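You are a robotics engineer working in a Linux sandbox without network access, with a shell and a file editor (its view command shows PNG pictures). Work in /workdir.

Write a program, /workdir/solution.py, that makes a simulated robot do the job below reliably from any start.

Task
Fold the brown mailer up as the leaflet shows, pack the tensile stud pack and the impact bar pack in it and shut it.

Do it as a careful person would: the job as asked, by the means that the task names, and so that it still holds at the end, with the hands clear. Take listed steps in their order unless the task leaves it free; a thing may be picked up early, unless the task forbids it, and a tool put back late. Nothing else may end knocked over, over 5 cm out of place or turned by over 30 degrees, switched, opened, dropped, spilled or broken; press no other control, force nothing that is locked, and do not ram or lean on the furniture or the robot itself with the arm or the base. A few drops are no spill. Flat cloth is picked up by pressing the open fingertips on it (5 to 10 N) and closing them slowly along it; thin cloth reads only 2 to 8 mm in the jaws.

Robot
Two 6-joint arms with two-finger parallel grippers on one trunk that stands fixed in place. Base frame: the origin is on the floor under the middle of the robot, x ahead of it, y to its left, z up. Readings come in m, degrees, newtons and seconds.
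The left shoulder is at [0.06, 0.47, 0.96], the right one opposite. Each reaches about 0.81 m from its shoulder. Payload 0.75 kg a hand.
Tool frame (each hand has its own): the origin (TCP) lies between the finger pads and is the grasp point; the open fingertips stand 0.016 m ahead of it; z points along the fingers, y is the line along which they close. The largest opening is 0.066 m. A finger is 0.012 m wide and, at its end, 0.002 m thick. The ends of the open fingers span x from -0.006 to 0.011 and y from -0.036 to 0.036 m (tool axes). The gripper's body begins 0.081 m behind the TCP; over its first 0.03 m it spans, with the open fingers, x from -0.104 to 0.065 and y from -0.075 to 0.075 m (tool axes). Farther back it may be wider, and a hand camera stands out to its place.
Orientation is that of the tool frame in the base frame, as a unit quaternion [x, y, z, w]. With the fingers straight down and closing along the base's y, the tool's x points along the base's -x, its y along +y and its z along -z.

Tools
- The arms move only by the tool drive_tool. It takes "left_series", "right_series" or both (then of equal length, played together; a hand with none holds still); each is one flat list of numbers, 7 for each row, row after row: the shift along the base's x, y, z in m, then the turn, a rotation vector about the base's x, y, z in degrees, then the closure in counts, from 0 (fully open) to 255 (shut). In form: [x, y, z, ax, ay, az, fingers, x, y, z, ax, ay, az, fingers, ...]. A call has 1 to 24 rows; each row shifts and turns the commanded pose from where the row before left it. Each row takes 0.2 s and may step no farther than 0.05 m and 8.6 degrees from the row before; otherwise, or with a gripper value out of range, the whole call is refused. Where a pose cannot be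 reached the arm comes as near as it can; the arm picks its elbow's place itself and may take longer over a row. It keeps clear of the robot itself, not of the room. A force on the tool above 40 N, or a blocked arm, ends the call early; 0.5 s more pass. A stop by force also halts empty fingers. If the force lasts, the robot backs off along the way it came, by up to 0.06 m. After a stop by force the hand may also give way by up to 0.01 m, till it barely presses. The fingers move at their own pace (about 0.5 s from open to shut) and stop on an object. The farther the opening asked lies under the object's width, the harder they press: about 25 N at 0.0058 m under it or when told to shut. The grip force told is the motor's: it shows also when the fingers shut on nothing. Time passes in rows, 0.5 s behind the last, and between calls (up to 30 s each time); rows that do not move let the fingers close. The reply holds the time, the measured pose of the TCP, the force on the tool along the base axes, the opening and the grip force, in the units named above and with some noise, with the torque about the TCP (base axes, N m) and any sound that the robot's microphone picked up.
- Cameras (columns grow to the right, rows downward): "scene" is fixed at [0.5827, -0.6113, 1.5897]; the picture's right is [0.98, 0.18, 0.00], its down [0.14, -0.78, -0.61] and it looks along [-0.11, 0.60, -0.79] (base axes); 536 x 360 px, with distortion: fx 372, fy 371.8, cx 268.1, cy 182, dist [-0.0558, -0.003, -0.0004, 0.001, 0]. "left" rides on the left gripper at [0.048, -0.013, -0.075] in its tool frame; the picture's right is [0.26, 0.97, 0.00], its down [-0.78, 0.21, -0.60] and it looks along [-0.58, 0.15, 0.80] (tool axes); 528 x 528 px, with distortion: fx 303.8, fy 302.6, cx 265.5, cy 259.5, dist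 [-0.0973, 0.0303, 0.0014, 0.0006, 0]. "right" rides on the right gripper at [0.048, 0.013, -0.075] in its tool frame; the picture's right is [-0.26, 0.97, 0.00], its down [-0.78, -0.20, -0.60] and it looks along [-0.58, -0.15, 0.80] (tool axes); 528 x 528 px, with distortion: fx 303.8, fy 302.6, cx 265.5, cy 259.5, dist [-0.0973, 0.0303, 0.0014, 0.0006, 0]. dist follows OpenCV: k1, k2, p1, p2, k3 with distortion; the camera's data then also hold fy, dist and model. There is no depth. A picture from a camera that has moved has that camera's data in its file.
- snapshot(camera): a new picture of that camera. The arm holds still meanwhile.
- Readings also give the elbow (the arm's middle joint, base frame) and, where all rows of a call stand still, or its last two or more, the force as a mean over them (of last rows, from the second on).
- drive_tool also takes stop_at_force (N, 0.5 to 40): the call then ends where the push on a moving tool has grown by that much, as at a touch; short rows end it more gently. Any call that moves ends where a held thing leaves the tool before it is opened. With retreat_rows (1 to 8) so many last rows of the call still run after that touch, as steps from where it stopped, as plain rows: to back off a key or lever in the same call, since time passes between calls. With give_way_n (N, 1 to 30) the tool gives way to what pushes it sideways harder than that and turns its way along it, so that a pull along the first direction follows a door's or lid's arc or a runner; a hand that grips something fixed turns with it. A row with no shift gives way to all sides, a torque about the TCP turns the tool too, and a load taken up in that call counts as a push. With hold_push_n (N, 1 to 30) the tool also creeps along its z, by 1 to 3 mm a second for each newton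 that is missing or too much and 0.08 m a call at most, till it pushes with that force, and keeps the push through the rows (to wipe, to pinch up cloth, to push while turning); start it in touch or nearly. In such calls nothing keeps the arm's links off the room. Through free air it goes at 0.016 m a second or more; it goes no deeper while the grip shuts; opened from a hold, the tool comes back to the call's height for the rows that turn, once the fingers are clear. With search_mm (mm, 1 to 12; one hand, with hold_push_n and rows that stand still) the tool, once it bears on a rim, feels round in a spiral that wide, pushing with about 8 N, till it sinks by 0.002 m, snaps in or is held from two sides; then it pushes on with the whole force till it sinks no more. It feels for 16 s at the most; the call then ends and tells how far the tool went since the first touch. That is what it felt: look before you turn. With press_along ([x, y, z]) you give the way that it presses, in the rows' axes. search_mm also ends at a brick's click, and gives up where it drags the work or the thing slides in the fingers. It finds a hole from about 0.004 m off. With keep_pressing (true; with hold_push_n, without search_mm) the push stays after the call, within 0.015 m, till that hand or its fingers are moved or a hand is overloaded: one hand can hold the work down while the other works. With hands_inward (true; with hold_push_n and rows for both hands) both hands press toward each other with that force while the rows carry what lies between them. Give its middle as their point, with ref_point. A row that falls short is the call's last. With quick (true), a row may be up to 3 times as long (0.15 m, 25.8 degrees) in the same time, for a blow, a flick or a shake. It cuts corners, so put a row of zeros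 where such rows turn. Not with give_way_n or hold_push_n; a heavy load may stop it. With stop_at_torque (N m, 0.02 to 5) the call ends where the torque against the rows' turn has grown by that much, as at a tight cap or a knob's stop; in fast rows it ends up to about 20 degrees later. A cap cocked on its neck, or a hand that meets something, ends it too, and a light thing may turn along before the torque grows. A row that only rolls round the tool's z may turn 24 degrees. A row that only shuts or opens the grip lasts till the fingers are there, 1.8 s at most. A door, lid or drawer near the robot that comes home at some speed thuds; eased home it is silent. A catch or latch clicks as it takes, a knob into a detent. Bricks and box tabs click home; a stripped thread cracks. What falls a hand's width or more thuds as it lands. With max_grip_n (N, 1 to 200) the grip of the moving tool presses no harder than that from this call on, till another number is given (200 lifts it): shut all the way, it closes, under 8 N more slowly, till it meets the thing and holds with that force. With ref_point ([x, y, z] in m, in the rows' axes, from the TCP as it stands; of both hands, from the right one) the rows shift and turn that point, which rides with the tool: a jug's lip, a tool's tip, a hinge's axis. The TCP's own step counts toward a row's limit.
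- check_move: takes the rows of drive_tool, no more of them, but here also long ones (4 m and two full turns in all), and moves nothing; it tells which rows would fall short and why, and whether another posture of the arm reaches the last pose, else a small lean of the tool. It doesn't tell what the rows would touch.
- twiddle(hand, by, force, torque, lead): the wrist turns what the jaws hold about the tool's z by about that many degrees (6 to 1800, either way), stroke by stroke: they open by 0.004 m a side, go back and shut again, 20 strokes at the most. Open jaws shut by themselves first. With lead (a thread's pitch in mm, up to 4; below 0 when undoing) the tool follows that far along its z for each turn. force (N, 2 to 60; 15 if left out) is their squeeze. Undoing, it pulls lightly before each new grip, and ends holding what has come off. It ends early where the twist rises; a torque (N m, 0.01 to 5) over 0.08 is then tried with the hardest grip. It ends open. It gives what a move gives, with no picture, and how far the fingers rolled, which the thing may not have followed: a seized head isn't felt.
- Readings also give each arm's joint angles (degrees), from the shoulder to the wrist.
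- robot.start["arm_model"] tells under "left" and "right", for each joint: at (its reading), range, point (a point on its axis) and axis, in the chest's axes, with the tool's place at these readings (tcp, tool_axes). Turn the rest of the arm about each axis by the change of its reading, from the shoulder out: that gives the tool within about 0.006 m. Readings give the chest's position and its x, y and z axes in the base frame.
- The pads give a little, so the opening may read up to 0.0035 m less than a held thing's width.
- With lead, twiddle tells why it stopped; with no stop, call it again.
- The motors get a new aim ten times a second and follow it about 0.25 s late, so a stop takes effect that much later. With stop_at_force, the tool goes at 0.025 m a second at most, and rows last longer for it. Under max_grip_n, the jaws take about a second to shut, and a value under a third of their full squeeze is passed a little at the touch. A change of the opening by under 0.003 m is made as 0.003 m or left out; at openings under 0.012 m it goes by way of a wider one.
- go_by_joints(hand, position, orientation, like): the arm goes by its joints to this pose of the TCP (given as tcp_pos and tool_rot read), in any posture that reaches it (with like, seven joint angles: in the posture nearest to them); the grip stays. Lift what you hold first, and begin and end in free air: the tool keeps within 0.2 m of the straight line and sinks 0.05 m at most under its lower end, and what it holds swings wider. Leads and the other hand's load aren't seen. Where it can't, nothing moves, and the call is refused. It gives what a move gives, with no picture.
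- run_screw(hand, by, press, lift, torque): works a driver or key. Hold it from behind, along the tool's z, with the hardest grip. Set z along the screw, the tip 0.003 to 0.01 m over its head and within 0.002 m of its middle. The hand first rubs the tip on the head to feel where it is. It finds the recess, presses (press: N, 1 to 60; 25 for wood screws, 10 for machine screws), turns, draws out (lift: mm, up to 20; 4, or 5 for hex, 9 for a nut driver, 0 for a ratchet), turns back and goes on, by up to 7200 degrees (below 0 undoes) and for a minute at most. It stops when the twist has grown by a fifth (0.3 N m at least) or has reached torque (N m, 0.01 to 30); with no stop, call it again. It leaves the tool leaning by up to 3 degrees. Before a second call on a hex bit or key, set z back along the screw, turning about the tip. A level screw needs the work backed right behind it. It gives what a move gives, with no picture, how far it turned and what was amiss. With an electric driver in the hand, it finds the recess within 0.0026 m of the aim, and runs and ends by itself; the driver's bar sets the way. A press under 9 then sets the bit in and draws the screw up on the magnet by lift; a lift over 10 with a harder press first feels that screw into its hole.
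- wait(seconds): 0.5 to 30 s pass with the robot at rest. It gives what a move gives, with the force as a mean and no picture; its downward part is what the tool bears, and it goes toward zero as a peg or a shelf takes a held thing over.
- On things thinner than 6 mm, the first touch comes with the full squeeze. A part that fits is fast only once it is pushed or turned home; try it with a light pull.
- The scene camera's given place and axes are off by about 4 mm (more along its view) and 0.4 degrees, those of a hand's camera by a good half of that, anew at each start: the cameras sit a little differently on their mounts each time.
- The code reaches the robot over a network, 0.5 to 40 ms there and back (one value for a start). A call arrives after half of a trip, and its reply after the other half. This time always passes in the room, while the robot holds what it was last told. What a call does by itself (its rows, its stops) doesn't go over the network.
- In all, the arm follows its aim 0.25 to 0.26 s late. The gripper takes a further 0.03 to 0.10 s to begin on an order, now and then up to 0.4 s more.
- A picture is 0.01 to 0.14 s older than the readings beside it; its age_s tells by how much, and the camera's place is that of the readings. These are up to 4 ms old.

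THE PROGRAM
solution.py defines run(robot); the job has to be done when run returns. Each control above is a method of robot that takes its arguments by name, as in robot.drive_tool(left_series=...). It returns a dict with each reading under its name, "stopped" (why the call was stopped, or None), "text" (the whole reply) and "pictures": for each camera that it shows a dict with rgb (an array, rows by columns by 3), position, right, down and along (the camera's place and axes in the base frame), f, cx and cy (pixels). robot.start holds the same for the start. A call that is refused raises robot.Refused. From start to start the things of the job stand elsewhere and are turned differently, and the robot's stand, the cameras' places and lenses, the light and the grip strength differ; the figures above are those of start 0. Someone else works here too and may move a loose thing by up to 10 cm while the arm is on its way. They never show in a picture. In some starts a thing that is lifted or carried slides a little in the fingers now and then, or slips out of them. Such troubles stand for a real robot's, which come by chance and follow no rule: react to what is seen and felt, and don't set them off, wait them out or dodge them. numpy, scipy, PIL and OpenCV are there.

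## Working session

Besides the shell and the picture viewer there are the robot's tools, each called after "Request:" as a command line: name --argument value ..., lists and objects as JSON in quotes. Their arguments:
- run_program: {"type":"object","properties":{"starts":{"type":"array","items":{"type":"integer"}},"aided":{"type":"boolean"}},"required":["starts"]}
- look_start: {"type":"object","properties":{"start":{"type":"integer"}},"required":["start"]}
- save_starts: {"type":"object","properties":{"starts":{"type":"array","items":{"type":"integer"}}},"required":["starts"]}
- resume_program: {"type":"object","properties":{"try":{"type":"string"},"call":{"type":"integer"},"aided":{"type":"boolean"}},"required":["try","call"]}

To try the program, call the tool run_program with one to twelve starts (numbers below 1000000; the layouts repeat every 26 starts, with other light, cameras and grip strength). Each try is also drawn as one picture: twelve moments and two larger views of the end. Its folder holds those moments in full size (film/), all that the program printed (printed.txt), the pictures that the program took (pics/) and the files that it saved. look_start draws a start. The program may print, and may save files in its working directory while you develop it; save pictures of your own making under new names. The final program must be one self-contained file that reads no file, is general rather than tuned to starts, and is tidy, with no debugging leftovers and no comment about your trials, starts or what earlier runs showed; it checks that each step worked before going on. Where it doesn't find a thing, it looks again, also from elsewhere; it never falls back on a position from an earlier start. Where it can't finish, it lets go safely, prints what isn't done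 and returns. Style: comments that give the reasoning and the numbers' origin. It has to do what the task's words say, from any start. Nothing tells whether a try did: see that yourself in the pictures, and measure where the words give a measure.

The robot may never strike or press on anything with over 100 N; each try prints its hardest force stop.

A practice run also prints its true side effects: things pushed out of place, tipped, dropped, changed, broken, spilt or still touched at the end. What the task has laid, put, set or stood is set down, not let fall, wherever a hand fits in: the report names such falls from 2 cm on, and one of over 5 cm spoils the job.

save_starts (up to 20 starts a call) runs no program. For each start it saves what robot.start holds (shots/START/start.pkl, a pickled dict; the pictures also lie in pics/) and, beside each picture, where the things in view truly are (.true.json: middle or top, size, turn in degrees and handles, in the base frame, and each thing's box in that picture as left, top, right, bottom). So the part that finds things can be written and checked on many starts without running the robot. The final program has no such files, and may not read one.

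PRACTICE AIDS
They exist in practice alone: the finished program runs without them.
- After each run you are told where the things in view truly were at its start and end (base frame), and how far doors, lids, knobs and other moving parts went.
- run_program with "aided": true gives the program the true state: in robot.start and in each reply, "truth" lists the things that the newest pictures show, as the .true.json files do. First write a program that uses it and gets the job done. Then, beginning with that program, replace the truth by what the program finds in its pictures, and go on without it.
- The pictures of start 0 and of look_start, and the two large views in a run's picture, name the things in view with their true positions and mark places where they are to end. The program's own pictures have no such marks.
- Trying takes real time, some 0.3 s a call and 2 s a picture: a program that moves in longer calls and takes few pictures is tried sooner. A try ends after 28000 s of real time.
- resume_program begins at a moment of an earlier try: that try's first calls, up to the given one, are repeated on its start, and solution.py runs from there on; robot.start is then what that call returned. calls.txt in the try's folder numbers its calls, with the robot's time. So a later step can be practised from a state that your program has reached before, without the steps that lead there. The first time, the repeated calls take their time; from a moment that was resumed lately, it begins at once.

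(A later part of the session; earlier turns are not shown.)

```bash
cd /workdir; d=runs/111_start162; awk '/MARK loosen/{p=1} /MARK raise the back/{p=0} p' $d/log.txt | grep -v "travel\|settle" | cut -c1-210 | head -70
```

```text
MARK loosen the front wall call 177 t 323
181 touch_down:1704<slide_blank:2492<position:2567 l [-127.3   -0.5    8.9] e[ 0.7 -0.5  0.7] F[ 0.9  0.5 -0.7] w0
182 touch_down:1706<slide_blank:2492<position:2567 l [-127.5    0.2    2.4] e[0.5 0.2 0.3] F[-0.2 -0.2 -1.9] w0
183 touch_down:1707<slide_blank:2492<position:2567 l [-127.6    0.3    2. ] e[ 0.4  0.3 -0.2] F[ -1.1  -0.4 -12.8] w0
188 touch_down:1704<slide_blank:2492<position:2567 r [127.3  -1.    6.9] e[-0.7 -1.  -0.8] F[-0.5  1.6 -0.7] w0
190 touch_down:1706<slide_blank:2492<position:2567 r [127.9  -0.5   1. ] e[-0.1 -0.5 -0.7] F[0.  0.1 0.1] w0
191 touch_down:1707<slide_blank:2492<position:2567 r [128.   -0.5   1. ] e[-0.  -0.5 -0.7] F[  0.5  -1.  -11.9] w0
192 slide_blank:2500<position:2567 l [-129.2  -22.1    1.9] e[-0.2 -0.2 -0.1] F[ -2.   -5.1 -16.6] w0 r [126.9 -17.4   0.9] e[-0.  -1.4 -0. ] F[ -1.7  -1.2 -14. ] w0
193 slide_blank:2500<position:2567 l [-131.1  -44.     2.1] e[-1.1 -0.2  0.1] F[ -1.   -5.2 -18. ] w0 r [125.6 -31.2   1.3] e[-0.1  0.7  0.3] F[ -1.8  -1.9 -11.1] w0
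194 slide_blank:2504<position:2567 l [-125.5  -34.7   71. ] e[ 0.5 -0.9 -0.1] F[0.2 0.4 0. ] w0 r [121.  -39.7  71.8] e[-0.1  0.8  1.3] F[ 0.1 -0.3 -0.7] w0
  look 200 box [319.5  77.6 -59. ] 
      TRUE [318.  77.] -59.0 tilt 0 
===== loosen the front wall call 200 t 371
202 arrive:1057<hold_along:1712<loosen_front:2059 l [72.3 47.4 34. ] e[ 1.9 -0.6  2.8] F[-0.2  0.2 -0.5] w0
207 touch_down:1704<hold_along:1714<loosen_front:2059 l [75.2 39.1  8.7] e[ 0.2 -0.9  0. ] F[ 2.2  0.4 -1.6] w0
208 touch_down:1706<hold_along:1714<loosen_front:2059 l [75.7 40.7  3. ] e[0.7 0.7 0.3] F[ 1.8 -0.2 -3.8] w0
209 touch_down:1707<hold_along:1714<loosen_front:2059 l [75.5 40.9  2.3] e[ 0.5  0.9 -0.3] F[ -2.1  -0.1 -15.6] w0
211 arrive:1057<pry:1790<pry_front:2062 l [75.4 40.8  2.3] e[ 0.4  0.8 -0.3] F[ -1.6   0.1 -14.1] w0 r [  75.3 -130.2    6.5] e[ 0.3 -0.8 -1.1] F[-0.4  0.9  0.6] w66
213 pry:1791<pry_front:2062<loosen_front:2066 l [75.4 40.8  2.3] e[ 0.4  0.8 -0.3] F[ -1.6   0.1 -14.1] w0 r [  78.6 -133.8   -6.7] e[ 3.6 -4.4 -4.3] F[-0.1 -0.1  0.4] w66
214 pry:1793<pry_front:2062<loosen_front:2066 l [75.3 40.9  2.3] e[ 0.3  0.9 -0.4] F[ -1.5   0.1 -13.7] w0 r [  77.4 -132.2   -1. ] e[ 2.4 -2.8 -0.6] F[-0.5  0.4  0.8] w66
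215 pry:1794<pry_front:2062<loosen_front:2066 l [75.3 40.9  2.3] e[ 0.3  0.9 -0.4] F[ -1.5   0.1 -13.7] w0 r [  74.2 -121.5    0.9] e[-0.8  0.4  1.3] F[ 0.1  0.1 -0.1] w66
216 pry:1795<pry_front:2062<loosen_front:2066 l [75.3 40.9  2.3] e[ 0.3  0.9 -0.4] F[ -1.5   0.1 -13.7] w0 r [  74.5 -121.4   -3. ] e[-0.5  0.5 -0.6] F[ 0.7 -0.9 -0.2] w66
217 pry:1796<pry_front:2062<loosen_front:2066 l [75.4 41.   2.2] e[ 0.4  1.  -0.4] F[ -0.8  -7.2 -18.7] w0 r [  74.5 -120.3   -2.9] e[-0.5 -1.4  0.1] F[ 0.1 10.6  0.3] w66
218 pry:1802<pry_front:2062<loosen_front:2066 l [75.2 41.1  2.2] e[ 0.2  1.1 -0.4] F[ -0.3  -7.2 -19.2] w0 r [  73.8 -120.3   -2.2] e[-0.7 -0.  -0.1] F[ 2.8  6.5 10.8] w66
219 pry:1811<pry_front:2062<loosen_front:2066 l [75.  41.7  3.6] e[0.  1.7 0.9] F[  1.   -6.5 -22.3] w0 r [  72.7 -116.8   25.9] e[-1.1 -7.7 -5.8] F[ 3.2  7.6 13.4] w66
  !! 220 stopped in row 2 (left hand): the force on the tool passed its limit at 40 N (the readings are from after the stop); the commanded pose is now the measured one
220 pry:1814<pry_front:2062<loosen_front:2066 l [74.3 39.9  4.3] e[-0.7 -0.1  1.7] F[  2.2  -5.2 -22.1] w0 r [  68.6 -108.7   38.5] e[-5.2 -5.9 -0.6] F[ 4.3  5.9 13. ] w66
FAILED 220 stopped in row 2 (left hand): the force on the tool passed its limit at 40 N (the readings are from after the stop) ['action:3484', 'loosen_front:2066', 'repeat_until:53', 'pry_front:2062', 'pry:1814
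221 free:3370<let_go:3377<let_go:3481 l [74.1 40.7  3.2] e[-0.2  0.7 -1.2] F[-1.  -0.4 -1. ] w0
222 leave:1065<free:3373<let_go:3377 l [61.  61.4 66.6] e[-2.7  2.7 -4.3] F[ 0.9 -0.6 -0.5] w0
223 free:3370<let_go:3377<let_go:3481 r [  71.9 -110.3   37.6] e[ 3.2 -0.7 -0.1] F[-2.5  2.6 -3.7] w66
224 leave:1065<free:3373<let_go:3377 r [  84.  -122.9  100.2] e[ 4.6 -3.4 -6. ] F[-0.6  0.3  3.8] w66
  look 232 box [319.   82.9 -59.9] 
      TRUE [317.  82.] -60.0 tilt 0 
===== loosen the front wall call 232 t 414
234 arrive:1057<hold_along:1712<loosen_front:2059 l [70.7 47.2 31.5] e[ 0.3 -0.8  0. ] F[1.4 0.5 0.2] w0
237 touch_down:1704<hold_along:1714<loosen_front:2059 l [74.6 40.   7.9] e[-0.4  0.  -1. ] F[-2.3 -0.3  1. ] w0
238 touch_down:1706<hold_along:1714<loosen_front:2059 l [74.4 40.1  3.7] e[-0.6  0.1  0.8] F[-0.4 -0.2 -0.2] w0
239 touch_down:1707<hold_along:1714<loosen_front:2059 l [74.8 40.2  2.9] e[-0.2  0.2  0. ] F[ -1.1   0.4 -11.2] w0
241 arrive:1057<pry:1790<pry_front:2062 l [74.7 40.2  2.9] e[-0.3  0.2  0. ] F[ -0.7   0.5 -10.4] w0 r [  75.  -129.8    6.4] e[ 0.  -0.4 -1.2] F[ 0.6 -0.7  2. ] w66
244 pry:1791<pry_front:2062<loosen_front:2066 l [74.7 40.2  2.9] e[-0.3  0.2  0. ] F[-0.7  0.5 -9.9] w0 r [  76.  -131.8   -5.3] e[ 1.  -2.4 -2.9] F[ 0.2  0.2 -1.1] w66
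245 pry:1793<pry_front:2062<loosen_front:2066 l [74.7 40.2  2.9] e[-0.3  0.2  0. ] F[-0.7  0.5 -9.9] w0 r [  74.3 -129.8    1. ] e[-0.7 -0.4  1.4] F[-0.1  0.9 -0.6] w66
246 pry:1794<pry_front:2062<loosen_front:2066 l [74.6 40.2  2.9] e[-0.4  0.2  0. ] F[-0.7  0.6 -9.9] w0 r [  74.4 -122.8   -0.4] e[-0.6 -0.9 -0. ] F[0.6 0.  0.8] w66
247 pry:1795<pry_front:2062<loosen_front:2066 l [74.7 40.2  2.9] e[-0.3  0.2  0. ] F[-0.8  0.6 -9.6] w0 r [  73.7 -121.8   -3.2] e[-1.3  0.1 -0.8] F[ 2.1 -2.   0.1] w66
248 pry:1796<pry_front:2062<loosen_front:2066 l [74.7 40.2  2.9] e[-0.3  0.2 -0. ] F[  1.   -5.6 -14.8] w0 r [  75.3 -120.4   -4.6] e[ 0.3 -1.5 -1.4] F[1.3 8.2 2.5] w66
249 pry:1802<pry_front:2062<loosen_front:2066 l [74.9 40.3  2.9] e[-0.1  0.3 -0. ] F[  1.2  -5.7 -15.5] w0 r [  74.5 -120.1   -5.8] e[-0.8  0.3 -1.9] F[ 3.   5.8 10.4] w66
250 pry:1811<pry_front:2062<loosen_front:2066 l [75.1 40.8  4.3] e[0.1 0.8 1.4] F[  3.   -5.1 -18.5] w0 r [  74.6 -116.7   22.6] e[ 0.2 -7.9 -7.4] F[2.  8.2 9. ] w66
251 pry:1814<pry_front:2062<loosen_front:2066 l [75.2 41.   4.6] e[0.2 1.  1.7] F[  3.6  -4.4 -19.3] w0 r [  74.6 -116.6   27.1] e[  0.2 -14.8 -11. ] F[ 2.3  8.9 12.8] w66
252 pry:1815<pry_front:2062<loosen_front:2066 l [74.6 41.   2.8] e[-0.4  1.  -0.2] F[  2.5   0.7 -12.1] w0 r [  73.8 -126.5   23. ] e[-0.7  0.6  1.5] F[-1.3  1.9 -3.1] w66
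253 leave:1065<pry:1816<pry_front:2062 l [74.6 41.   2.8] e[-0.4  1.  -0.2] F[  2.5   0.7 -12.1] w0 r [  73.5 -127.6   83.4] e[-1.  -0.5  1.9] F[-0.3  0.9 -0.5] w66
  look 257 box [320.1  83.4 -60.2] 
      TRUE [318.  83.] -60.0 tilt 0 
259 arrive:1057<pry:1790<pry_front:2062 l [74.4 40.2  2.7] e[-0.3  1.1 -0.2] F[  2.5   0.8 -11.6] w0 r [  75.3 -129.6    8.9] e[ 0.3 -0.2  1.3] F[-0.4  0.6 -0.9] w66
263 pry:1791<pry_front:2062<loosen_front:2066 l [74.4 40.2  2.7] e[-0.3  1.1 -0.2] F[  2.5   0.8 -11.1] w0 r [  76.7 -131.5   -6.1] e[ 1.7 -2.1 -3.7] F[-0.2  0.4 -0.9] w66
264 pry:1793<pry_front:2062<loosen_front:2066 l [74.4 40.2  2.7] e[-0.3  1.1 -0.2] F[  2.5   0.8 -11.1] w0 r [  74.6 -129.2    0.2] e[-0.4  0.2  0.6] F[-0.3  0.5 -0.2] w66
265 pry:1794<pry_front:2062<loosen_front:2066 l [74.4 40.2  2.7] e[-0.3  1.1 -0.2] F[  2.5   0.8 -11.1] w0 r [  74.9 -122.9   -0.6] e[-0.1 -1.  -0.2] F[ 0.9 -1.1  0.6] w66
266 pry:1795<pry_front:2062<loosen_front:2066 l [74.4 40.2  2.7] e[-0.3  1.1 -0.2] F[  2.5   0.8 -11.1] w0 r [  76.  -123.8   -5.7] e[ 1.  -1.9 -3.3] F[-0.3  0.4 -3.1] w66
267 pry:1796<pry_front:2062<loosen_front:2066 l [74.7 40.3  2.7] e[-0.   1.1 -0.2] F[  2.6  -5.5 -14.1] w0 r [  76.2 -119.9   -7.5] e[ 1.2 -1.  -1.9] F[0.4 8.1 1.5] w66
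268 pry:1802<pry_front:2062<loosen_front:2066 l [74.7 40.3  2.7] e[ 0.   1.1 -0.2] F[  2.6  -5.5 -14.7] w0 r [  76.2 -119.9   -7.8] e[-0.  -0.  -1.1] F[1.4 7.1 6.5] w66
269 pry:1811<pry_front:2062<loosen_front:2066 l [74.8 40.7  4.3] e[0.2 1.5 1.4] F[  3.4  -5.  -16.8] w0 r [  76.5 -116.8   19.4] e[ 0.3 -8.2 -7.6] F[1.2 9.1 7.1] w66
270 pry:1814<pry_front:2062<loosen_front:2066 l [74.7 40.8  4.6] e[-0.   1.7  1.6] F[  4.1  -4.4 -18.3] w0 r [  76.7 -116.2   24.5] e[  0.5 -14.9 -11. ] F[ 1.6  9.4 10.6] w66
271 pry:1815<pry_front:2062<loosen_front:2066 l [74.4 41.   2.9] e[-0.2  1.9 -0. ] F[  2.    0.5 -12.1] w0 r [  77.  -126.8   18.9] e[0.8 0.1 0.3] F[-0.1 -0.3 -0. ] w66
272 leave:1065<pry:1816<pry_front:2062 l [74.4 41.   2.9] e[-0.2  1.9 -0. ] F[  2.    0.5 -12.1] w0 r [  75.6 -126.2   78.1] e[-0.6  0.6 -0.4] F[0.1 0.  1. ] w66
  look 276 box [321.1  83.9 -60.5] 
      TRUE [319.  84.] -61.0 tilt 0 
278 arrive:1057<pry:1790<pry_front:2062 l [74.1 40.3  2.9] e[-0.3  1.9 -0. ] F[  2.    0.5 -12.1] w0 r [  76.  -130.9    6.4] e[ 1.  -1.5 -1.2] F[-0.3  0.3  0.1] w66
282 pry:1791<pry_front:2062<loosen_front:2066 l [74.1 40.3  2.9] e[-0.3  1.9 -0. ] F[  2.1   0.5 -12.2] w0 r [  76.  -131.4   -4.9] e[ 1.  -2.  -2.5] F[-0.8  1.2 -2.4] w66
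283 pry:1793<pry_front:2062<loosen_front:2066 l [74.1 40.3  2.9] e[-0.3  1.9 -0. ] F[  2.1   0.5 -12.2] w0 r [  74.7 -128.4    1.4] e[-0.3  1.   1.8] F[-0.1  0.1 -0.3] w66
284 pry:1794<pry_front:2062<loosen_front:2066 l [74.1 40.3  2.9] e[-0.3  1.9 -0. ] F[  2.1   0.5 -12.2] w0 r [  75.3 -124.    -0.9] e[ 0.3 -2.1 -0.5] F[ 1.5 -1.7  2.1] w66
285 pry:1795<pry_front:2062<loosen_front:2066 l [74.1 40.3  2.9] e[-0.3  1.9 -0. ] F[  2.1   0.5 -12.2] w0 r [  76.  -124.5   -4.7] e[ 1.  -2.6 -2.3] F[-0.4  0.8 -2. ] w66
```

```bash
cd /workdir; sed -n 1,330p src/f_folding.py
```

```text
# ----------------------------------------------------------------------------------------------------------------------
# Ways to touch the card. A crease is elastic up to about 13 degrees and keeps about 0.6 of what it is bent beyond,
# more when it is held for a while; so a wall that is to stand at 85 degrees is folded to 145.
# ----------------------------------------------------------------------------------------------------------------------

def hold_way(spots, lean=45, force=20, **options):
    """Shut fingers come down on the flat card at one of these spots (x, y, cost)."""
    turns = turns_within(lean + 1)
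    points = np.repeat([(x, y, SKIN) for x, y, _ in spots], len(turns), 0)
    cost = np.concatenate([(lean_of(turns) / 30) ** 2 + spot[2] for spot in spots])
    return [Waypoint(points, np.tile(turns, (len(spots), 1, 1)), normal=-EZ, cost=cost, back=back,
                     force=-EZ * force * (back == 0), **options) for back in (70, 30, 0)]


def touch_down(hand, point, force):
    hand.to(point + EZ * 6, speed=60, free=True)
    hand.settle()
    hand.to(point, speed=25)
    hand.to(point, -EZ * force, hold=1)


def hold_along(hand, route, force):
    force *= hand.cell.ease ** .5
    hand.arrive(route[:2])
    glance(hand.cell, hand.other.name)
    touch_down(hand, route[-1].point, force)
    hand.cell.holder = hand.name, force


def hold_down(hand, spots, room, force, lean=45, cost=None):
    """Holds the mailer on the mat, clear of the room that the other hand is going to need."""
    waypoints, other = hold_way(spots, lean, force), hand.other.arm
    if cost:
        waypoints[-1].cost += cost(waypoints[-1])
    avoid = np.vstack([room, swept_balls(other, [(other.goal, other.goal_opening)])])
    hold_along(hand, hand.plan(waypoints, rigid=True, avoid=avoid), force)


def lowest_corner(R, y):
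    corners = vec((0, y, 16), (9.5, y, 16))
    return corners[corners @ R[2] < (corners @ R[2]).min() + .3].mean(0)


def jaws(point, out, lean, opening, face=.5, low=True, **options):
    """A waypoint for jaws that open along `out` and lean out that way; the planner may tilt them sideways.

    A positive `face` works with the outer finger's pad, a negative one with the inner finger's back, that far from the
    pad. With `low` it is the fingertip's lowest corner that goes to the point.
    """
    turns, tips, cost = [], [], []
    for tilt in range(-45, 46, 9):
        for flip in (1, -1):
            turns.append(rot(np.cross(EZ, out) * lean) @ rot(out * tilt) @ frame(-EZ, out * flip))
            y = flip * np.sign(face) * (opening / 2 + abs(face))
            tips.append(lowest_corner(turns[-1], y) if low else (TIP[0], y, TIP[2]))
            cost.append((tilt / 30) ** 2)
    return Waypoint(point, turns, opening, tips, cost=cost, **options)


def pinch_way(cell, name, grasps, states, away, back=(65, 35), opening=36, touch=()):
    """The hand takes a panel by its faces and rides on it through these states (angles, pose of the mailer or None).

    `grasps` holds (point, direction of the fingers, cost) on the flat blank, `away` (back, offset) for the retreat.
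    """
    turns = np.array([frame((*along, 0), EZ * flip) for _, along, _ in grasps for flip in (1, -1)])
    points = np.repeat([(*point, 0) for point, _, _ in grasps], 2, 0)
    cost = np.repeat([grasp[2] for grasp in grasps], 2) / len(states)

    def at(angles, box, offset=ZERO, **options):
        T = panel_poses(cell.angles_with(angles))[name]
        return Waypoint(apply(T, points) + offset, T[:3, :3] @ turns, cost=cost, angles=angles, ignore=(name,),
                        touch=touch, box=box, **options)

    return ([at(*states[0], back=d, opening=opening) for d in (*back, 0)] + [at(*state) for state in states]
            + [at(*states[-1], offset, back=d, opening=14) for d, offset in away])


class Edge:
    """A free edge of the flat blank, to be pried up by `top` degrees about a hinge.

    The finger pushes against the edge with `push` and lifts with `lift`, which its friction of about 0.5 has to bear.
    `fade` lessens the push with the angle. With `insist` the hand makes up for what it has fallen behind.
    """

    def __init__(self, point, out, hinge, top, lift, push, panels, axis=None, fade=((25, 50), (1, .6)), insist=False):
        self.point, self.out, self.hinge = vec(*point, -SKIN), out, vec(*hinge, -SKIN)
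        self.axis = np.cross(out, EZ) if axis is None else axis
        self.top, self.lift, self.push, self.panels, self.fade, self.insist = top, lift, push, panels, fade, insist

    def turned(self, angle, offset=ZERO):
        return about(self.hinge + offset, self.axis * angle)

    def way(self):
        beside = self.point + self.out * 9
        return [jaws(point, self.out, 8, OPEN, 1, ignore=self.panels)
                for point in (beside + EZ * 70, beside + EZ * 9, beside, apply(self.turned(self.top), self.point))]


def pry(hand, route, edge):
    """Lifts an edge by friction, with the pad of the outer finger. The crease keeps enough to get under it later."""
    push, out, beside = edge.push * hand.cell.ease, edge.out, edge.point + edge.out * 9
    hand.arrive(route[:2])
    hand.to(beside - EZ, -EZ * 4, speed=15, hold=1)
    if hand.point[2] < -4.6:  # the finger has landed beside the mat, and would push on the mat's edge
        hand.to(beside + EZ, ZERO, speed=20)
        hand.to(edge.point + out * 1.5 + EZ, speed=20, hold=1)
        hand.to(edge.point + out * 1.5 - EZ, -EZ * 3, speed=15, hold=1)
    hand.to(edge.point * LEVEL + EZ * hand.point[2] - out * 1.5, -out * push - EZ * 3, speed=15, hold=1)
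    for _ in range(3):
        if -hand.force @ out < push * .6:
            hand.to(hand.point - out * 2, speed=15, hold=1)
    # The load comes off the mat bit by bit, so that the joints' friction has turned round before the lift.
    start = hand.point
    hand.move(*[Goal(hand.pose_at(start + EZ * rise), EZ * lift - out * push)
                for rise, lift in ((0, -2), (0, -1), (0, 0), (.4, .4), (.8, .8))], hold=1)
    start = hand.point * LEVEL + start * EZ

    def on_arc(angle, lift=0., loose=0.):
        X = edge.turned(angle, start - edge.point)
        force = X[:3, :3] @ (EZ * lift - out * push * np.interp(angle, *edge.fade))
        return Goal(hand.pose_at(apply(X, start + out * loose)), ZERO if loose else force)

    hand.move(*[on_arc(a, edge.lift * min(1, a / 14)) for a in np.linspace(edge.top / 13, edge.top, 6)], speed=45)
    behind = np.degrees(norm(hand.aim - hand.point) / norm(np.cross(edge.point - edge.hinge, edge.axis)))
    if edge.insist and behind > 4:
        hand.move(on_arc(edge.top + behind, edge.lift * 1.2), speed=45)
    hand.move(on_arc(edge.top - 5, loose=3), on_arc(edge.top * .6, loose=12), speed=25)
    hand.leave((0, 0, 60))


def folding_force(angle, force, out, down):
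    """A push square to a wall, with a share of it downward so that the mailer doesn't slide."""
    return unit(arc(ZERO, 1 - down, angle + 90, out) - down * EZ) * force


OVERFOLD = ((139, 6), (144, 9))  # the last angles and forces of an overfold, for planning


def overfold(hand, stations, name, hinge, out, radius, goal, force):
    """Pushes a wall over in steps, each aimed from where the fingertip has got to, and lets the crease set."""
    def angle():
        d = hand.point - hinge
        return np.degrees(np.arctan2(d[2], d @ out)) - .7

    def push(at, newtons):
        return folding_force(at, newtons, out, np.interp(at, (108, 135), (0, .45)))

    most = 21  # with the joints' friction on top, more would come near the robot's stop at 40 N
    for _ in range(20):
        before = angle()
        if before > goal - 2.5:
            break
        aim = min(before + (10 if before < 125 else 6), goal)
        station = min(stations, key=lambda s: abs(s.angles[name] - aim))
        hand.arm.point = station.tip
        hand.move(Goal(hand.pose_at(arc(hinge, radius, aim + .7, out), station.R), push(aim, force), station.opening),
                  speed=25, hold=1)
        if force >= most and angle() < before + 1:
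            break
        force = min(most, force + np.clip((aim - angle()) * .5, .5, 4))
    hand.to(hand.point, push(angle(), force * .85))
    hand.cell.wait(25)


# ----------------------------------------------------------------------------------------------------------------------
# Leaflet, step 2: the back wall. It carries the lid, so it is raised by the far edge of the lid's left wing.
# ----------------------------------------------------------------------------------------------------------------------

def wing_edge(push=6.2, top=39):
    return Edge((-112, 224.8), heading(109.6), (0, 66), top, 1.8, push, COVER, EX, ((28, 39), (1, .9)))


def raised_wing_edge(back, lid):
    """Where that edge has got to, and its level outward direction."""
    edge = wing_edge()
    return (apply(panel_poses(dict(back=back, lid=lid))[LEFT.wing], edge.point),
            unit(edge.out * (cos(back + lid), 1, 0)))


def heave_way(back, lid):
    """The outer finger hooks under the pried edge and takes the whole cover up to about the vertical."""
    def at(angle, bend, under, offset=ZERO, **options):
        point, out = raised_wing_edge(angle, lid + bend)
        slope = angle + lid + bend
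        lean = np.interp(slope, (55, 100), (38, 23))
        return jaws(point - arc(ZERO, under, max(90 - lean, slope), out) + offset, out, lean, OPEN,
                    angles=dict(back=angle, lid=lid + bend), touch=(LEFT.wing,), **options)

    point, out = raised_wing_edge(back, lid)
    under = min(14, point[2] + .5)
    way = [at(back, 0, under, offset) for offset in (out * 9 + EZ * 70, out * 9, -out * 1.5)]
    for angle in np.linspace(back + 6, min(84, 94 - lid), 8):
        bend = min(angle - back, 10)  # the lid's crease bends elastically under the load
        slope = angle + lid + bend
        way.append(at(angle, bend, np.interp(slope, (15, 45, 85), (under, max(under - 2, 9), 15)),
                      force=arc(ZERO, bend * .15, slope + 90, EY)))
    return way


def heave(hand):
    cell = hand.cell
    route = hand.plan(heave_way(cell.angles['back'], cell.angles['lid']))
    hand.arrive(route[:2])
    slack = 0.  # more than about 4 N along the lid would buckle its crease, so the hand yields outward
    for station in route[2:]:
        slope = station.angles['back'] + station.angles['lid']
        radial, hand.arm.point = arc(ZERO, 1, slope, EY), station.tip
        point = station.point + radial * slack * np.interp(slope, (60, 90), (1, 0))
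        hand.move(Goal(hand.pose_at(point, station.R), station.force, station.opening), speed=50)
        slack += max((hand.point - hand.aim) @ radial - 1.5, 0) * .8
    cell.angles['back'] = 36
    hand.follow(route[-2:-7:-1], 70, loaded=False)
    hand.leave((0, 12, 60))
    look(cell, dict(back=(0, 60), lid=(-6, 50)), [hand.name])


BACK_HINGE = vec(-35, BASE_Y, 0)


def back_way(back, lid):
    """Shut fingers raise the cover from behind, slide down it onto the back wall, and fold that over."""
    def at(point, lean, back_now, lid_now, out=EY, **options):
        return jaws(point, out, lean, 0, -2, angles=dict(back=back_now, lid=lid_now), touch=COVER, **options)

    def on_wing(angle, bend, offset=ZERO, **options):
        point, out = raised_wing_edge(angle, lid + bend)
        slope = angle + lid + bend
        lean = np.interp(slope, (30, 60, 95), (24, 26, 35))
        return at(point - arc(ZERO, 17, max(110 - lean, slope), out) + offset, lean, angle, lid + bend, out, **options)

    def on_wall(angle, lean, lid_now, force):
        return at(arc(BACK_HINGE, 49, angle, EY, SKIN), lean, angle, lid_now, force=force)

    way = [on_wing(back, 0, EY * 10 + EZ * 70), on_wing(back, 0, EY * 10)]
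    top = max(78 - lid, back + 4)
    for share in (.25, .5, .75, 1):
        angle = back + (top - back) * share
        way.append(on_wing(angle, 9 * share, force=arc(ZERO, 1.5 * share, angle + lid + 100, EY)))
    for angle, lean, height in (((top + 88) / 2, 43, 60), (88, 45, 41)):
        bent = min(lid + 6, 102 - angle)
        point = outer_face(dict(back=angle, lid=bent), 'lid', BACK_HINGE[0] - 30, LID_Y + height)[0]
        way.append(at(point, lean, angle, bent, force=-EY * 2.5))
    way += [on_wall(angle, lean, bent, arc(ZERO, force, angle + 90, EY))
            for angle, lean, bent, force in ((92, 45, 0, 4.5), (105, 45, 0, 5), (120, 44, -5, 6.5), (132, 42, -22, 9))]
    way += [on_wall(angle, 42, 104 - angle, folding_force(angle, force + 3, EY, .5)) for angle, force in OVERFOLD]
    retreat = ((0, -25, 45), 42), ((0, 5, 52), 45), ((-20, 30, 110), 40), ((-60, 30, 190), 30)
    return way + [jaws(BACK_HINGE + offset, EY, lean, 0, -2, ignore=COVER) for offset, lean in retreat]


BODY_EDGES = np.float32([box[:3] + box[3:] * u for box in BODY_BOXES for u in grid(*[(-1, 1.1, .5)] * 3)
                         if (abs(u) == 1).sum() > 1])


def lid_stop_cost(waypoint):
    """The lid swings against the holding gripper as the back wall goes over. That should stop it at about 104 degrees,
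    far from its crease and by the lid itself rather than a wing: so it ends leaning back, out of the later work."""
    crease = arc(EY * BASE_Y, WALL_HEIGHT, OVERFOLD[-1][0], EY)
    points = BODY_EDGES @ np.float32(np.swapaxes(waypoint.R, 1, 2)) + np.float32(waypoint.T[:, None, :3, 3] - crease)
    x, y, z = np.moveaxis(points, -1, 0)
    radius, angle = np.hypot(y, z), np.degrees(np.arctan2(z, y))
    any_panel = np.where((abs(x) < np.where(radius < 120, 145, 92)) & (radius < 185), angle, 150).min(1)
    on_lid = np.where((abs(x) < 80) & (radius < 165), angle, 150)
    first = np.arange(len(on_lid)), on_lid.argmin(1)
    return (((on_lid[first] - 104) / 5) ** 2 + (outside(radius[first], 100) / 10) ** 2
            + (outside(on_lid[first] - any_panel, 0, 3) / 2) ** 2)


def raise_back(cell):
    hand = Hand(cell, 'left')
    prying = hand.plan(wing_edge().way(), rigid=True, avoid=())
    later = hand.plan(heave_way(6, 0), avoid=()) + hand.plan(back_way(38, 0), avoid=())[:-4]
    spots = [(x - 20, y, x / 30 + (y + 40) / 25) for x in (0, 30, 60) for y in (-48, -32, -16)]
    hold_down(hand.other, spots, hand.room_for(prying + later), 20, 54, lid_stop_cost)
    pushes = iter((4, 4.7, 5.4, 6.2))

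    def pry_wing():
        # A short, firm pry loosens the back crease; the long one has to be light, or the lid's crease buckles.
        pry(hand, prying, wing_edge(top=20))
        pry(hand, prying, wing_edge(next(pushes)))
        cell.angles.update(back=5, lid=-1)
        look(cell, dict(back=(0, 12, 1), lid=(-4, 20, 1)), [hand.name])

    repeat_until(lambda: raised_wing_edge(cell.angles['back'], cell.angles['lid'])[0][2] > 6, pry_wing, 4,
                 'the lid stays flat')
    repeat_until(lambda: cell.angles['back'] > 18, lambda: heave(hand), 2, 'the back wall stays flat')
    route = hand.plan(back_way(cell.angles['back'], cell.angles['lid']))
    hand.arrive(route[:2])
    for stations, speed in ((route[2:6], 60), (route[6:8], 70), (route[8:10], 70), (route[10:11], 30)):
        hand.follow(stations, speed)
    overfold(hand, route[10:-4], 'back', BACK_HINGE, EY, 49, 146, 5)
    cell.angles.update(back=83, lid=-12)
    hand.follow(route[-4:-2], 60)
    hand.follow(route[-2:], 100, free=True)
    hand.other.leave()
    look(cell, {'back': (0, 100), 'lid': (-40, 70), LEFT.back_ear: (-20, 4), RIGHT.back_ear: (-20, 4)})


# ----------------------------------------------------------------------------------------------------------------------
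# Leaflet, step 2: the front wall. It is short and stiff, so it is loosened first, while the blank is easy to slide.
# ----------------------------------------------------------------------------------------------------------------------

FRONT_HEIGHT = FRONT_END - BASE_Y
FRONT_PRY_XS = (75, 40, -40, -75)


def front_edge(x, top=51):
    return Edge((x, -FRONT_END), -EY, (0, -BASE_Y), top, 3.4, 10, ('front',), insist=top < 45)


def front_way(x, start):
    """The outer finger hooks under the front wall and draws it up and over; the jaws close to stay off the base."""
    hinge, out = vec(x, -BASE_Y, 0), -EY

    def at(point, lean, opening, angle, force=ZERO):
        waypoint = jaws(point, out, lean, opening, angles={'front': angle}, ignore=('front',), force=force)
        # The hand tilts to the right by about 32 degrees, away from the holding hand.
        waypoint.cost = ((np.degrees(np.arcsin(-waypoint.R[:, 0, 2])) - 32) / 30) ** 2
        return waypoint

    edge = arc(hinge, FRONT_HEIGHT, start, out, SKIN)
    below = vec(x, edge[1] - 6, max(edge[2] - 9, 2))
    way = [at(below + EZ * 70, 14, 62, start), at(below, 14, 62, start)]
    # The wall's angle, the hand's lean and opening, how far the finger reaches under, and how much it draws down.
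    for angle, lean, opening, under, draw in ((0, 15, 62, 9, 0), (35, 17, 60, 9, 0), (50, 20, 56, 9, 0),
                                              (65, 20, 50, 10, .2), (80, 20, 44, 11, .5), (95, 20, 36, 12.5, .6),
                                              (110, 20, 28, 14, .6), (122, 18, 20, 15, .6), (133, 15, 14, 15.5, .5)):
        angle = max(angle, start + 5)
        edge = arc(hinge - EX * max(angle - 80, 0) / 7, FRONT_HEIGHT, angle, out, SKIN)
        force = (arc(ZERO, np.interp(angle, (30, 110), (3.6, 5.2)), max(angle, 40) + 90, out)
                 - arc(ZERO, 5 * draw, angle, out) - EX * 2 * draw)
```

```bash
cd /workdir; sed -n 330,661p src/f_folding.py
```

```text
                 - arc(ZERO, 5 * draw, angle, out) - EX * 2 * draw)
        way.append(at(edge - arc(ZERO, under, max(90 - lean, angle), out), lean, opening, angle, force))
    return way + [at(arc(hinge - EX * 8, 44, angle, out, SKIN), 14, 14, angle, folding_force(angle, force, out, .5))
                  for angle, force in OVERFOLD]


FrontPlan = namedtuple('FrontPlan', 'cost x route holding')


def plan_at_front(cell, ways, planner, offsets, ys, extra=()):
    """The best of these ways (by their x) for the right hand, with a holder as nearly in line as there is room for."""
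    best = FrontPlan(np.inf, None, None, None)
    for x, waypoints in ways.items():
        route = planner(cell, 'right', waypoints, avoid=())
        if route.cost < best.cost:
            spots = [(x - offset, y, (offset / 35) ** 2) for offset in offsets for y in ys if abs(x - offset) < 90]
            holding = plan_rigid(cell, 'left', hold_way(spots), Hand(cell, 'right').room_for(route), extra)
            best = min(best, FrontPlan(route.cost + holding.cost, x, route, holding), key=lambda plan: plan.cost)
    return best


def plan_front_pry(cell):
    ways = {x: front_edge(x).way() for x in FRONT_PRY_XS}
    for x, way in ways.items():
        # Where the edge overhangs the mat the finger gets under it, which is surer than friction.
        if apply(inverse(cell.mat) @ cell.box, (x, -FRONT_END, 0))[1] >= -216:
            way[0].cost = way[0].cost * 8 + 25
    return plan_at_front(cell, ways, plan_rigid, (0, 20, 40), (-20, 10, 40))


def plan_front_sweep(cell):
    swept = [card_points(cell.box, cell.angles_with({'front': angle}), ('front', LEFT.front_ear))
             for angle in range(60, 151, 18)]
    ways = {x: front_way(x, cell.angles['front']) for x in (78, 55, 32)}
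    return plan_at_front(cell, ways, plan_turning, (25, 42, 60, 80), (12, 28), swept)


def loosen_front(cell):
    hand, plan = Hand(cell, 'right'), plan_front_pry(cell)
    need(plan.cost < BLOCKED, 'there is no room at the front wall')
    top = 51 if plate_gap(place_of(cell.box)[None], LEFT.front_ear)[0] > 5 else 36  # its ear may be under the plate
    hold_along(hand.other, plan.holding, 20)

    def pry_front():
        pry(hand, plan.route, front_edge(plan.x, top))
        cell.angles['front'] = top * .4
        look(cell, dict(front=(0, 30, 1)), [hand.name])

    repeat_until(lambda: cell.angles['front'] > 7, pry_front, 3, 'the front wall stays flat')
    hand.other.leave()
    look(cell)


def raise_front(cell):
    hand, plan = Hand(cell, 'right'), plan_front_sweep(cell)
    need(plan.cost < 1.5 * BLOCKED, 'there is no room at the front wall')
    hold_along(hand.other, plan.holding, 22)
    route = plan.route
    hand.arrive(route[:2])
    for stations, speed in ((route[2:7], 50), (route[7:-2], 35), (route[-2:-1], 25)):
        hand.follow(stations, speed)
    overfold(hand, route[-4:], 'front', vec(plan.x - 8, -BASE_Y, 0), -EY, 44, 145, 8)
    cell.angles['front'] = 85
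    hand.follow(route[-3:-9:-1], loaded=False)
    hand.leave((0, -10, 70))
    hand.other.leave()
    look(cell, {'front': (10, 104), LEFT.front_ear: (-24, 4), RIGHT.front_ear: (-24, 4)})


# ----------------------------------------------------------------------------------------------------------------------
# Leaflet, step 3: the ears
# ----------------------------------------------------------------------------------------------------------------------

def ear_way(cell, side, name):
    """Shut fingers push an ear round to 152 degrees, 43 mm from its crease."""
    start, wall_sign = cell.angles[name], 1 if name == side.back_ear else -1

    def at(angle, gap=0., **options):
        angles, height = {name: angle}, np.interp(angle, (40, 100), (20, 26))
        point, normal = outer_face(cell.angles_with(angles), name, side.sign * (EAR_X + 43),
                                   wall_sign * (BASE_Y + height), gap)
        facing = ANY_TURN[:, :, 2] @ normal  # the fingers should point at the card, so that their tip touches it
        cost = (outside(facing, -.1) / .08) ** 2 if gap else (outside(facing, .2) / .25) ** 2 * (angle < 75)
        return Waypoint(point, normal=normal, angles=angles, force=normal * 1.4 * (not gap), cost=cost, **options)

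    pushes = [at(angle, touch=(name,)) for angle in (*np.linspace(start + 12, 146, 8), 152)]
    for push in pushes[1:3]:  # a finger's flank on the ear's upper edge would jam it and turn the whole mailer
        flank = hand_gaps(push.T, 0, card_points(IDENTITY, cell.angles_with(push.angles), (name,)))[0]
        push.cost += (outside(flank, 0) / 1.3) ** 2
    return [at(start, 14 + .3 * max(-start, 0), back=back) for back in (60, 25, 0)] + pushes


def open_ears(cell, side):
    return [name for name in side.ears if cell.angles[name] < 75]


def fold_ears(cell, side):
    hand, ears = Hand(cell, side.hand), open_ears(cell, side)
    ahead, stations = copy.copy(cell), []
    for name in ears:
        stations += Hand(ahead, side.hand).plan(ear_way(ahead, side, name), avoid=())
        ahead.angles = ahead.angles_with({name: 90})
    hold_down(hand.other, [(-side.sign * x, 0, (x - 30) / 30) for x in (30, 50, 70)], hand.room_for(stations), 12)
    for name in ears:
        route = hand.plan(ear_way(cell, side, name))
        hand.arrive(route[:3])
        hand.follow(route[3:-3], 60)
        hand.trace(route[-3:], 4, 40)
        cell.wait(20)
        cell.angles[name] = 88
        hand.follow(route[-2:-7:-1], 70, loaded=False)
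        hand.leave()
        if name == ears[-1]:
            hand.other.leave()
        look(cell, {PANELS[name].parent: (60, 94), name: (-20, 110, 3)}, [hand.name] if cell.holder else HANDS)


# ----------------------------------------------------------------------------------------------------------------------
# Leaflet, steps 4 and 5: a side's outer wall goes up, and its inner wall is rolled over the ears till the tabs click
# ----------------------------------------------------------------------------------------------------------------------

class DoubleWall:
    """The ways for one side. Its state is the angles of its three creases: outer wall, narrow top, inner wall."""

    def __init__(self, side):
        self.side, self.out, self.hinge = side, side.out, side.out * BASE_X
        self.edge = Edge((side.sign * SIDE_END, 0), side.out, (side.sign * TOP_X, 0), 51, 2.2, 9, side.walls)

    def state(self, cell):
        return [cell.angles[name] for name in self.side.walls]

    def on_inner_wall(self, outer, top, inner, along=SIDE_END - INNER_X):
        crease = arc(self.hinge, WALL_HEIGHT, outer, self.out) + arc(ZERO, INNER_X - TOP_X, outer + top, self.out)
        return arc(crease, along, outer + top + inner, self.out, SKIN)

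    def under_edge(self, state, lean, depth):
        """Where the fingertip is when the free edge rests `depth` up the finger."""
        return self.on_inner_wall(*state) - arc(ZERO, depth, max(110 - lean, sum(state)), self.out)

    def at(self, point, lean, opening=0, face=-2, force=ZERO):
        return jaws(point, self.out, lean, opening, face, False, force=force, ignore=self.side.walls + self.side.ears)

    def lift_way(self, outer, top, inner):
        """Shut fingers get under the pried edge and raise the whole side to the vertical."""
        point, out = self.under_edge((outer, top, inner), 35, 15), self.out
        point[2] = max(point[2], 1)
        way = [self.at(point + out * 8 + EZ * 70, 35), self.at(point + out * 8, 35),
               self.at(point, 35, force=-out * 1.5)]
        for angle, lean, depth in ((12, 38, 15), (27, 42, 16), (45, 44, 18), (60, 42, 20), (75, 38, 22), (90, 34, 24)):
            state = angle, top + 8, inner + 8  # the creases give elastically
            way.append(self.at(self.under_edge(state, lean, depth), lean, force=arc(ZERO, 1.4, sum(state) + 90, out)))
        return way

    def roll_way(self, outer, top, inner):
        """The inner finger's back sets the outer wall against the ears and turns the inner wall over them."""
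        out = self.out
        point = self.under_edge((outer, top, inner), 38, 38) + arc(ZERO, 15, outer + top + inner - 90, out)
        way = [self.at(point + arc(ZERO, 70, 62, out), 38), self.at(point, 38)]
        for angle, lean, opening in ((outer + 8, 38, 0), ((outer + 96) / 2, 36, 0), (88, 34, 10)):
            state = min(angle, max(outer + 8, 190 - top - inner)), top + 6, inner + 6
            way.append(self.at(self.under_edge(state, lean, 39), lean, opening,
                               force=arc(ZERO, 2, sum(state) + 113, out)))
        for angle, lean, opening in ((18, 32, 18), (35, 28, 26), (55, 24, 34), (72, 20, 38)):
            state = 92, min(max(angle, top + 6), 106 - inner), inner + 12
            way.append(self.at(self.on_inner_wall(*state, 18), lean, opening,
                               force=arc(ZERO, 4.5, sum(state) + 90 + max(60 - state[1], 0) / 2, out)))
        return way + self.descent()

    def reroll_way(self, outer, *_):
        """A wall that has sprung open is still curled, so the outer finger only has to set it upright."""
        def behind(angle, gap=0):
            return arc(self.hinge, 50, angle, self.out, SKIN + gap)

        way = [self.at(behind(outer, 7) + arc(ZERO, back, 56, self.out), 38, 54, .5) for back in (70, 0)]
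        for angle, lean, opening, force in ((62, 36, 52, 1.5), (76, 28, 46, 2), (91, 20, 36, 3)):
            way.append(self.at(behind(max(angle, outer + 5)), lean, opening, .5,
                               arc(ZERO, force, angle + 90, self.out)))
        return way + self.descent()

    def descent(self):
        """The jaws go down astride the wall, and the inner finger takes the inner wall along."""
        return [self.at(self.out * x + EZ * z, lean, 36, -.1, -EZ * force)
                for x, z, lean, force in ((72, 46, 14, 4), (69, 35, 8, 3), (67, 23, 3, 2), (66, 12, 0, 0))]


def brace_way(side, states):
    """Open fingers lie across the sloping corners of a side's two ears. A state gives the angles of the front and the
    back wall, the height above the corners and the force."""
    choices = [(lean, flip) for lean in (48, 54, 60) for flip in (1, -1)]
    turns = np.array([frame(-side.out * sin(lean) - EZ * cos(lean), EY * flip) for lean, flip in choices])
    tips = [(14.3, 0, 0) if R[2, 0] < 0 else (-7.2, 0, 0) for R in turns]  # the fingers' lower flank

    def at(front, back, height, force):
        a, b = [arc(side.out * EAR_X + out * BASE_Y, 48.8, angle, out, -44) for out, angle in ((-EY, front), (EY, back))]
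        slope = np.degrees(np.arctan2((b - a)[2], (b - a)[1]))
        return Waypoint((a + b) / 2 + EZ * height, rot(EX * slope) @ turns, min(OPEN, norm(b - a) - 16), tips,
                        cost=[((lean - 54) / 6) ** 2 for lean, _ in choices], ignore=side.ears, force=-EZ * force)

    return [at(*state) for state in states]


def brace(cell, side):
    """Holds the front and back wall by this side's ears. They have to stand at 85 to 90 degrees, or the inner wall of
    the other side can't pass between them."""
    def walls():
        return vec(cell.angles['front'], cell.angles['back'])

    hand, goal = Hand(cell, side.hand), 87.3
    states = [(*walls(), height, force) for height, force in ((70, 0), (9, 0), (0, 4), (0, 10))]
    route = hand.plan(brace_way(side, states + [(goal, goal, 0, 10)]), rigid=True)
    hand.arrive(route[:2])
    hand.follow(route[2:4], 12, hold=2)
    for _ in range(4):
        look(cell, hands=[hand.other.name], move=False, doubts=dict(front=3., back=3.))
        error = abs(walls() - goal).max()
        if error < 1.5:
            return
        states = [(*angles, 0, 10) for angles in np.linspace(walls(), goal, int(error / 3) + 2)]
        now, *ahead = [Station(cell, waypoint, route[0].index) for waypoint in brace_way(side, states)]
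        seat, wider = inverse(now.pose) @ hand.arm.goal, hand.arm.goal_opening - now.opening
        hand.move(*[Goal(s.pose @ seat, s.force, np.clip(s.opening + wider, 0, OPEN)) for s in ahead], speed=12, hold=3)
        cell.angles.update(front=goal, back=goal)


UPRIGHT_WALLS = dict(back=(70, 94), front=(70, 94))


def clicked(cell):
    return cell.clicks >= 2 * len(cell.latched) + 2  # two tabs a side


def roll_side(cell, side):
    hand, wall, first = Hand(cell, side.hand), DoubleWall(side), not cell.latched
    if not first or cell.angles[side.outer] < 28:
        prying = hand.plan(wall.edge.way(), rigid=True, avoid=())
        later = hand.plan(wall.lift_way(0, 2, 16), avoid=())
        if not first:  # the other side keeps the walls square, so holding the base is enough for the roll too
            later += hand.plan(wall.roll_way(42, 3, 18), avoid=())
        hold_down(hand.other, [(-side.sign * x, 0, x / 30) for x in (0, 25, 50, 65)], hand.room_for(prying + later), 18)

    def pry_side():
        pry(hand, prying, wall.edge)
        cell.angles.update({side.top: 2, side.inner: 14})
        look(cell, {side.inner: (-2, 34)}, [hand.name])

    def lift_side():
        lifting = hand.plan(wall.lift_way(*wall.state(cell)))
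        hand.arrive(lifting[:2])
        hand.follow(lifting[2:])
        cell.angles[side.outer] = 42
        hand.follow(lifting[-2:-6:-1], 60, loaded=False)
        hand.leave(side.out * 30 + EZ * 60)
        look(cell, {side.outer: (0, 60), side.inner: (0, 40)}, [hand.name], focus=('front', 'back') * first)

    repeat_until(lambda: wall.on_inner_wall(*wall.state(cell))[2] > 8, pry_side, 5, 'the side stays flat')
    repeat_until(lambda: cell.angles[side.outer] >= 28, lift_side, 2, 'the outer wall stays flat')
    if first:
        if cell.holder:
            hand.other.leave()
        brace(cell, LEFT if side is RIGHT else RIGHT)
    state = wall.state(cell)
    route = hand.plan((wall.reroll_way if sum(state[1:]) > 70 else wall.roll_way)(*state))
    hand.arrive(route[:2])
    hand.follow(route[2:-5], 35, turn=15)
    hand.follow(route[-5:-4], 25, turn=15)
    if not first:
        attempt(hand.other.leave)  # it stands where the inner wall comes down
    hand.follow(route[-4:], 25, turn=15)
    cell.angles.update(side.rolled)
    squeeze_side(cell, side, braced=first)


def squeeze_side(cell, side, braced=False):
    """The jaws are astride the double wall, which is 9 mm thick when shut. They squeeze its foot till the tabs reach
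    their slots; where that doesn't click, they take hold of it and draw it down."""
    hand = Hand(cell, side.hand)
    cell.holder, hand.arm.point = None, TIP
    if braced:
        attempt(hand.other.to, hand.other.point + EZ * 4, ZERO, speed=20)
    hand.grip(4.5)
    for tries_left in (3, 2, 1, 0):
        hand.grip(15, 2)
        hand.to((*hand.point[:2], 18), speed=30)
        if clicked(cell) or not tries_left:
            break
        hand.grip(8)
        hand.to((*hand.point[:2], 3), speed=15, hold=1)
    hand.to(hand.aim + EZ * 6, opening=34)
    hand.leave((0, 0, 60))
    if braced:
        hand.other.leave((0, 0, 40))
    look(cell, UPRIGHT_WALLS, slack=18, either=(side.rolled, side.sprung))


def press_tabs(cell, side):
    """Presses on the narrow top of a wall that stands but hasn't clicked."""
    hand, turns = Hand(cell, side.hand), turns_within(32)
    cost = (1 + turns[:, 2, 2]) * 60 + turns[:, 1, 0] ** 2 * 2
    for y, force in ((0, 12), (-30, 15), (30, 15)):
        if clicked(cell):
            break
        top = vec(side.sign * 94, y, WALL_HEIGHT + SKIN)
        route = hand.plan([Waypoint(top, turns, normal=-EZ, back=back, cost=cost, touch=CREASES * (back == 0))
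                           for back in (45, 8, 0)], rigid=True)
        hand.arrive(route[:2])
        hand.follow(route[2:], 15)
        hand.to(route[2].point, -EZ * force, hold=3)
        hand.leave((0, 0, 30))
    look(cell, {**UPRIGHT_WALLS, 'lid': (-40, 10)}, either=(side.rolled,) + (side.sprung,) * (not clicked(cell)))


def latch_side(cell, side):
    if cell.angles[side.outer] < 80:
        roll_side(cell, side)
    else:
        hand, wall = Hand(cell, side.hand), DoubleWall(side)
        route = hand.plan([wall.at(side.out * 95 + EZ * z, 0, 38, 0) for z in (95, 60, 13)], rigid=True)
        hand.arrive(route[:2])
        glance(cell, hand.other.name)
        hand.follow(route[2:], 30)
        squeeze_side(cell, side)
    need(cell.angles[side.outer] > 80, 'the side wall has sprung open')
    if not clicked(cell):
        press_tabs(cell, side)
    cell.tab_presses += 1
    # A wall that still stands after three rounds of this is latched, even if a click went unheard.
    if clicked(cell) or (cell.tab_presses > 2 and cell.angles[side.outer] > 80):
        cell.latched.add(side.hand)
        cell.clicks, cell.tab_presses = 2 * len(cell.latched), 0
        cell.angles.update(dict.fromkeys(side.ears, 90.))
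```

```bash
cd /workdir; d=runs/111_start162; awk '/^285 /{p=1} /MARK raise the back/{p=0} p' $d/log.txt | grep  "look\|TRUE\|====\|FAILED\|touch_down:1707\|pry:1811\|pry:1814" | grep -v travel | cut -c1-210 | head -70
```

```text
288 pry:1811<pry_front:2062<loosen_front:2066 l [74.6 40.7  4.1] e[0.2 2.3 1.2] F[  2.8  -5.2 -16.3] w0 r [  77.  -116.8   22.6] e[ 0.2 -7.9 -6.2] F[1.  8.9 5.5] w66
289 pry:1814<pry_front:2062<loosen_front:2066 l [74.5 40.9  4.2] e[0.1 2.5 1.3] F[  3.   -4.7 -17.3] w0 r [  76.8 -116.3   26.3] e[  0.  -14.  -10.1] F[ 2.4  8.2 10.8] w66
  look 295 box [321.7  84.8 -60.7] 
      TRUE [320.  84.] -61.0 tilt 0 
FAILED 295 the front wall stays flat ['action:3484', 'loosen_front:2066', 'repeat_until:54', 'need:37']
  look 305 box [321.1  84.7 -60.6] 
      TRUE [320.  84.] -61.0 tilt 0 
312 touch_down:1707<slide_blank:2492<position:2567 l [-128.7    0.5    1.9] e[-0.7  0.5 -0.3] F[  0.   -0.3 -12.5] w0
316 touch_down:1707<slide_blank:2492<position:2567 r [128.5  -0.8   0.9] e[ 0.5 -0.8 -0.5] F[ -0.4   0.9 -13.3] w0
  look 324 box [316.7  75.6 -61.7] front=3
      TRUE [315.  75.] -62.0 tilt 0 
===== loosen the front wall call 324 t 555
334 touch_down:1707<hold_along:1714<loosen_front:2059 l [75.1 40.5  3.1] e[0.1 0.5 0.2] F[-5.  -0.1 -6.8] w0
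340 pry:1811<pry_front:2062<loosen_front:2066 l [74.1 40.4  3.9] e[-0.9  0.4  1. ] F[ -1.3  -5.5 -14.4] w0 r [  76.4 -115.2   22.8] e[-0.9 -6.5 -4.9] F[3.5 5.7 5.5] w66
341 pry:1814<pry_front:2062<loosen_front:2066 l [74.  40.5  4.1] e[-1.   0.5  1.2] F[ -0.9  -5.  -14.7] w0 r [  77.  -115.4   25.5] e[ -0.3 -11.8  -8.5] F[3.1 7.1 7.9] w66
  look 347 box [317.2  77.6 -62.3] front=6
      TRUE [316.  77.] -63.0 tilt 0 front wall=6
353 pry:1811<pry_front:2062<loosen_front:2066 l [74.2 40.1  3.4] e[-2.   0.8  0.5] F[  0.4  -5.3 -14.1] w0 r [  76.8 -113.2   21.9] e[-0.9 -5.  -6.4] F[3.4 5.5 6.4] w66
354 pry:1814<pry_front:2062<loosen_front:2066 l [74.3 40.2  3.3] e[-1.9  0.9  0.4] F[  0.1  -4.9 -14. ] w0 r [  77.2 -113.6   24.3] e[ -0.5 -10.6 -10.2] F[3.3 6.6 7.8] w66
  look 360 box [318.1  78.6 -62.7] front=10
      TRUE [316.  78.] -63.0 tilt 0 front wall=10
  look 367 box [317.6  78.6 -62.7] front=10
      TRUE [316.  78.] -63.0 tilt 0 front wall=10
```

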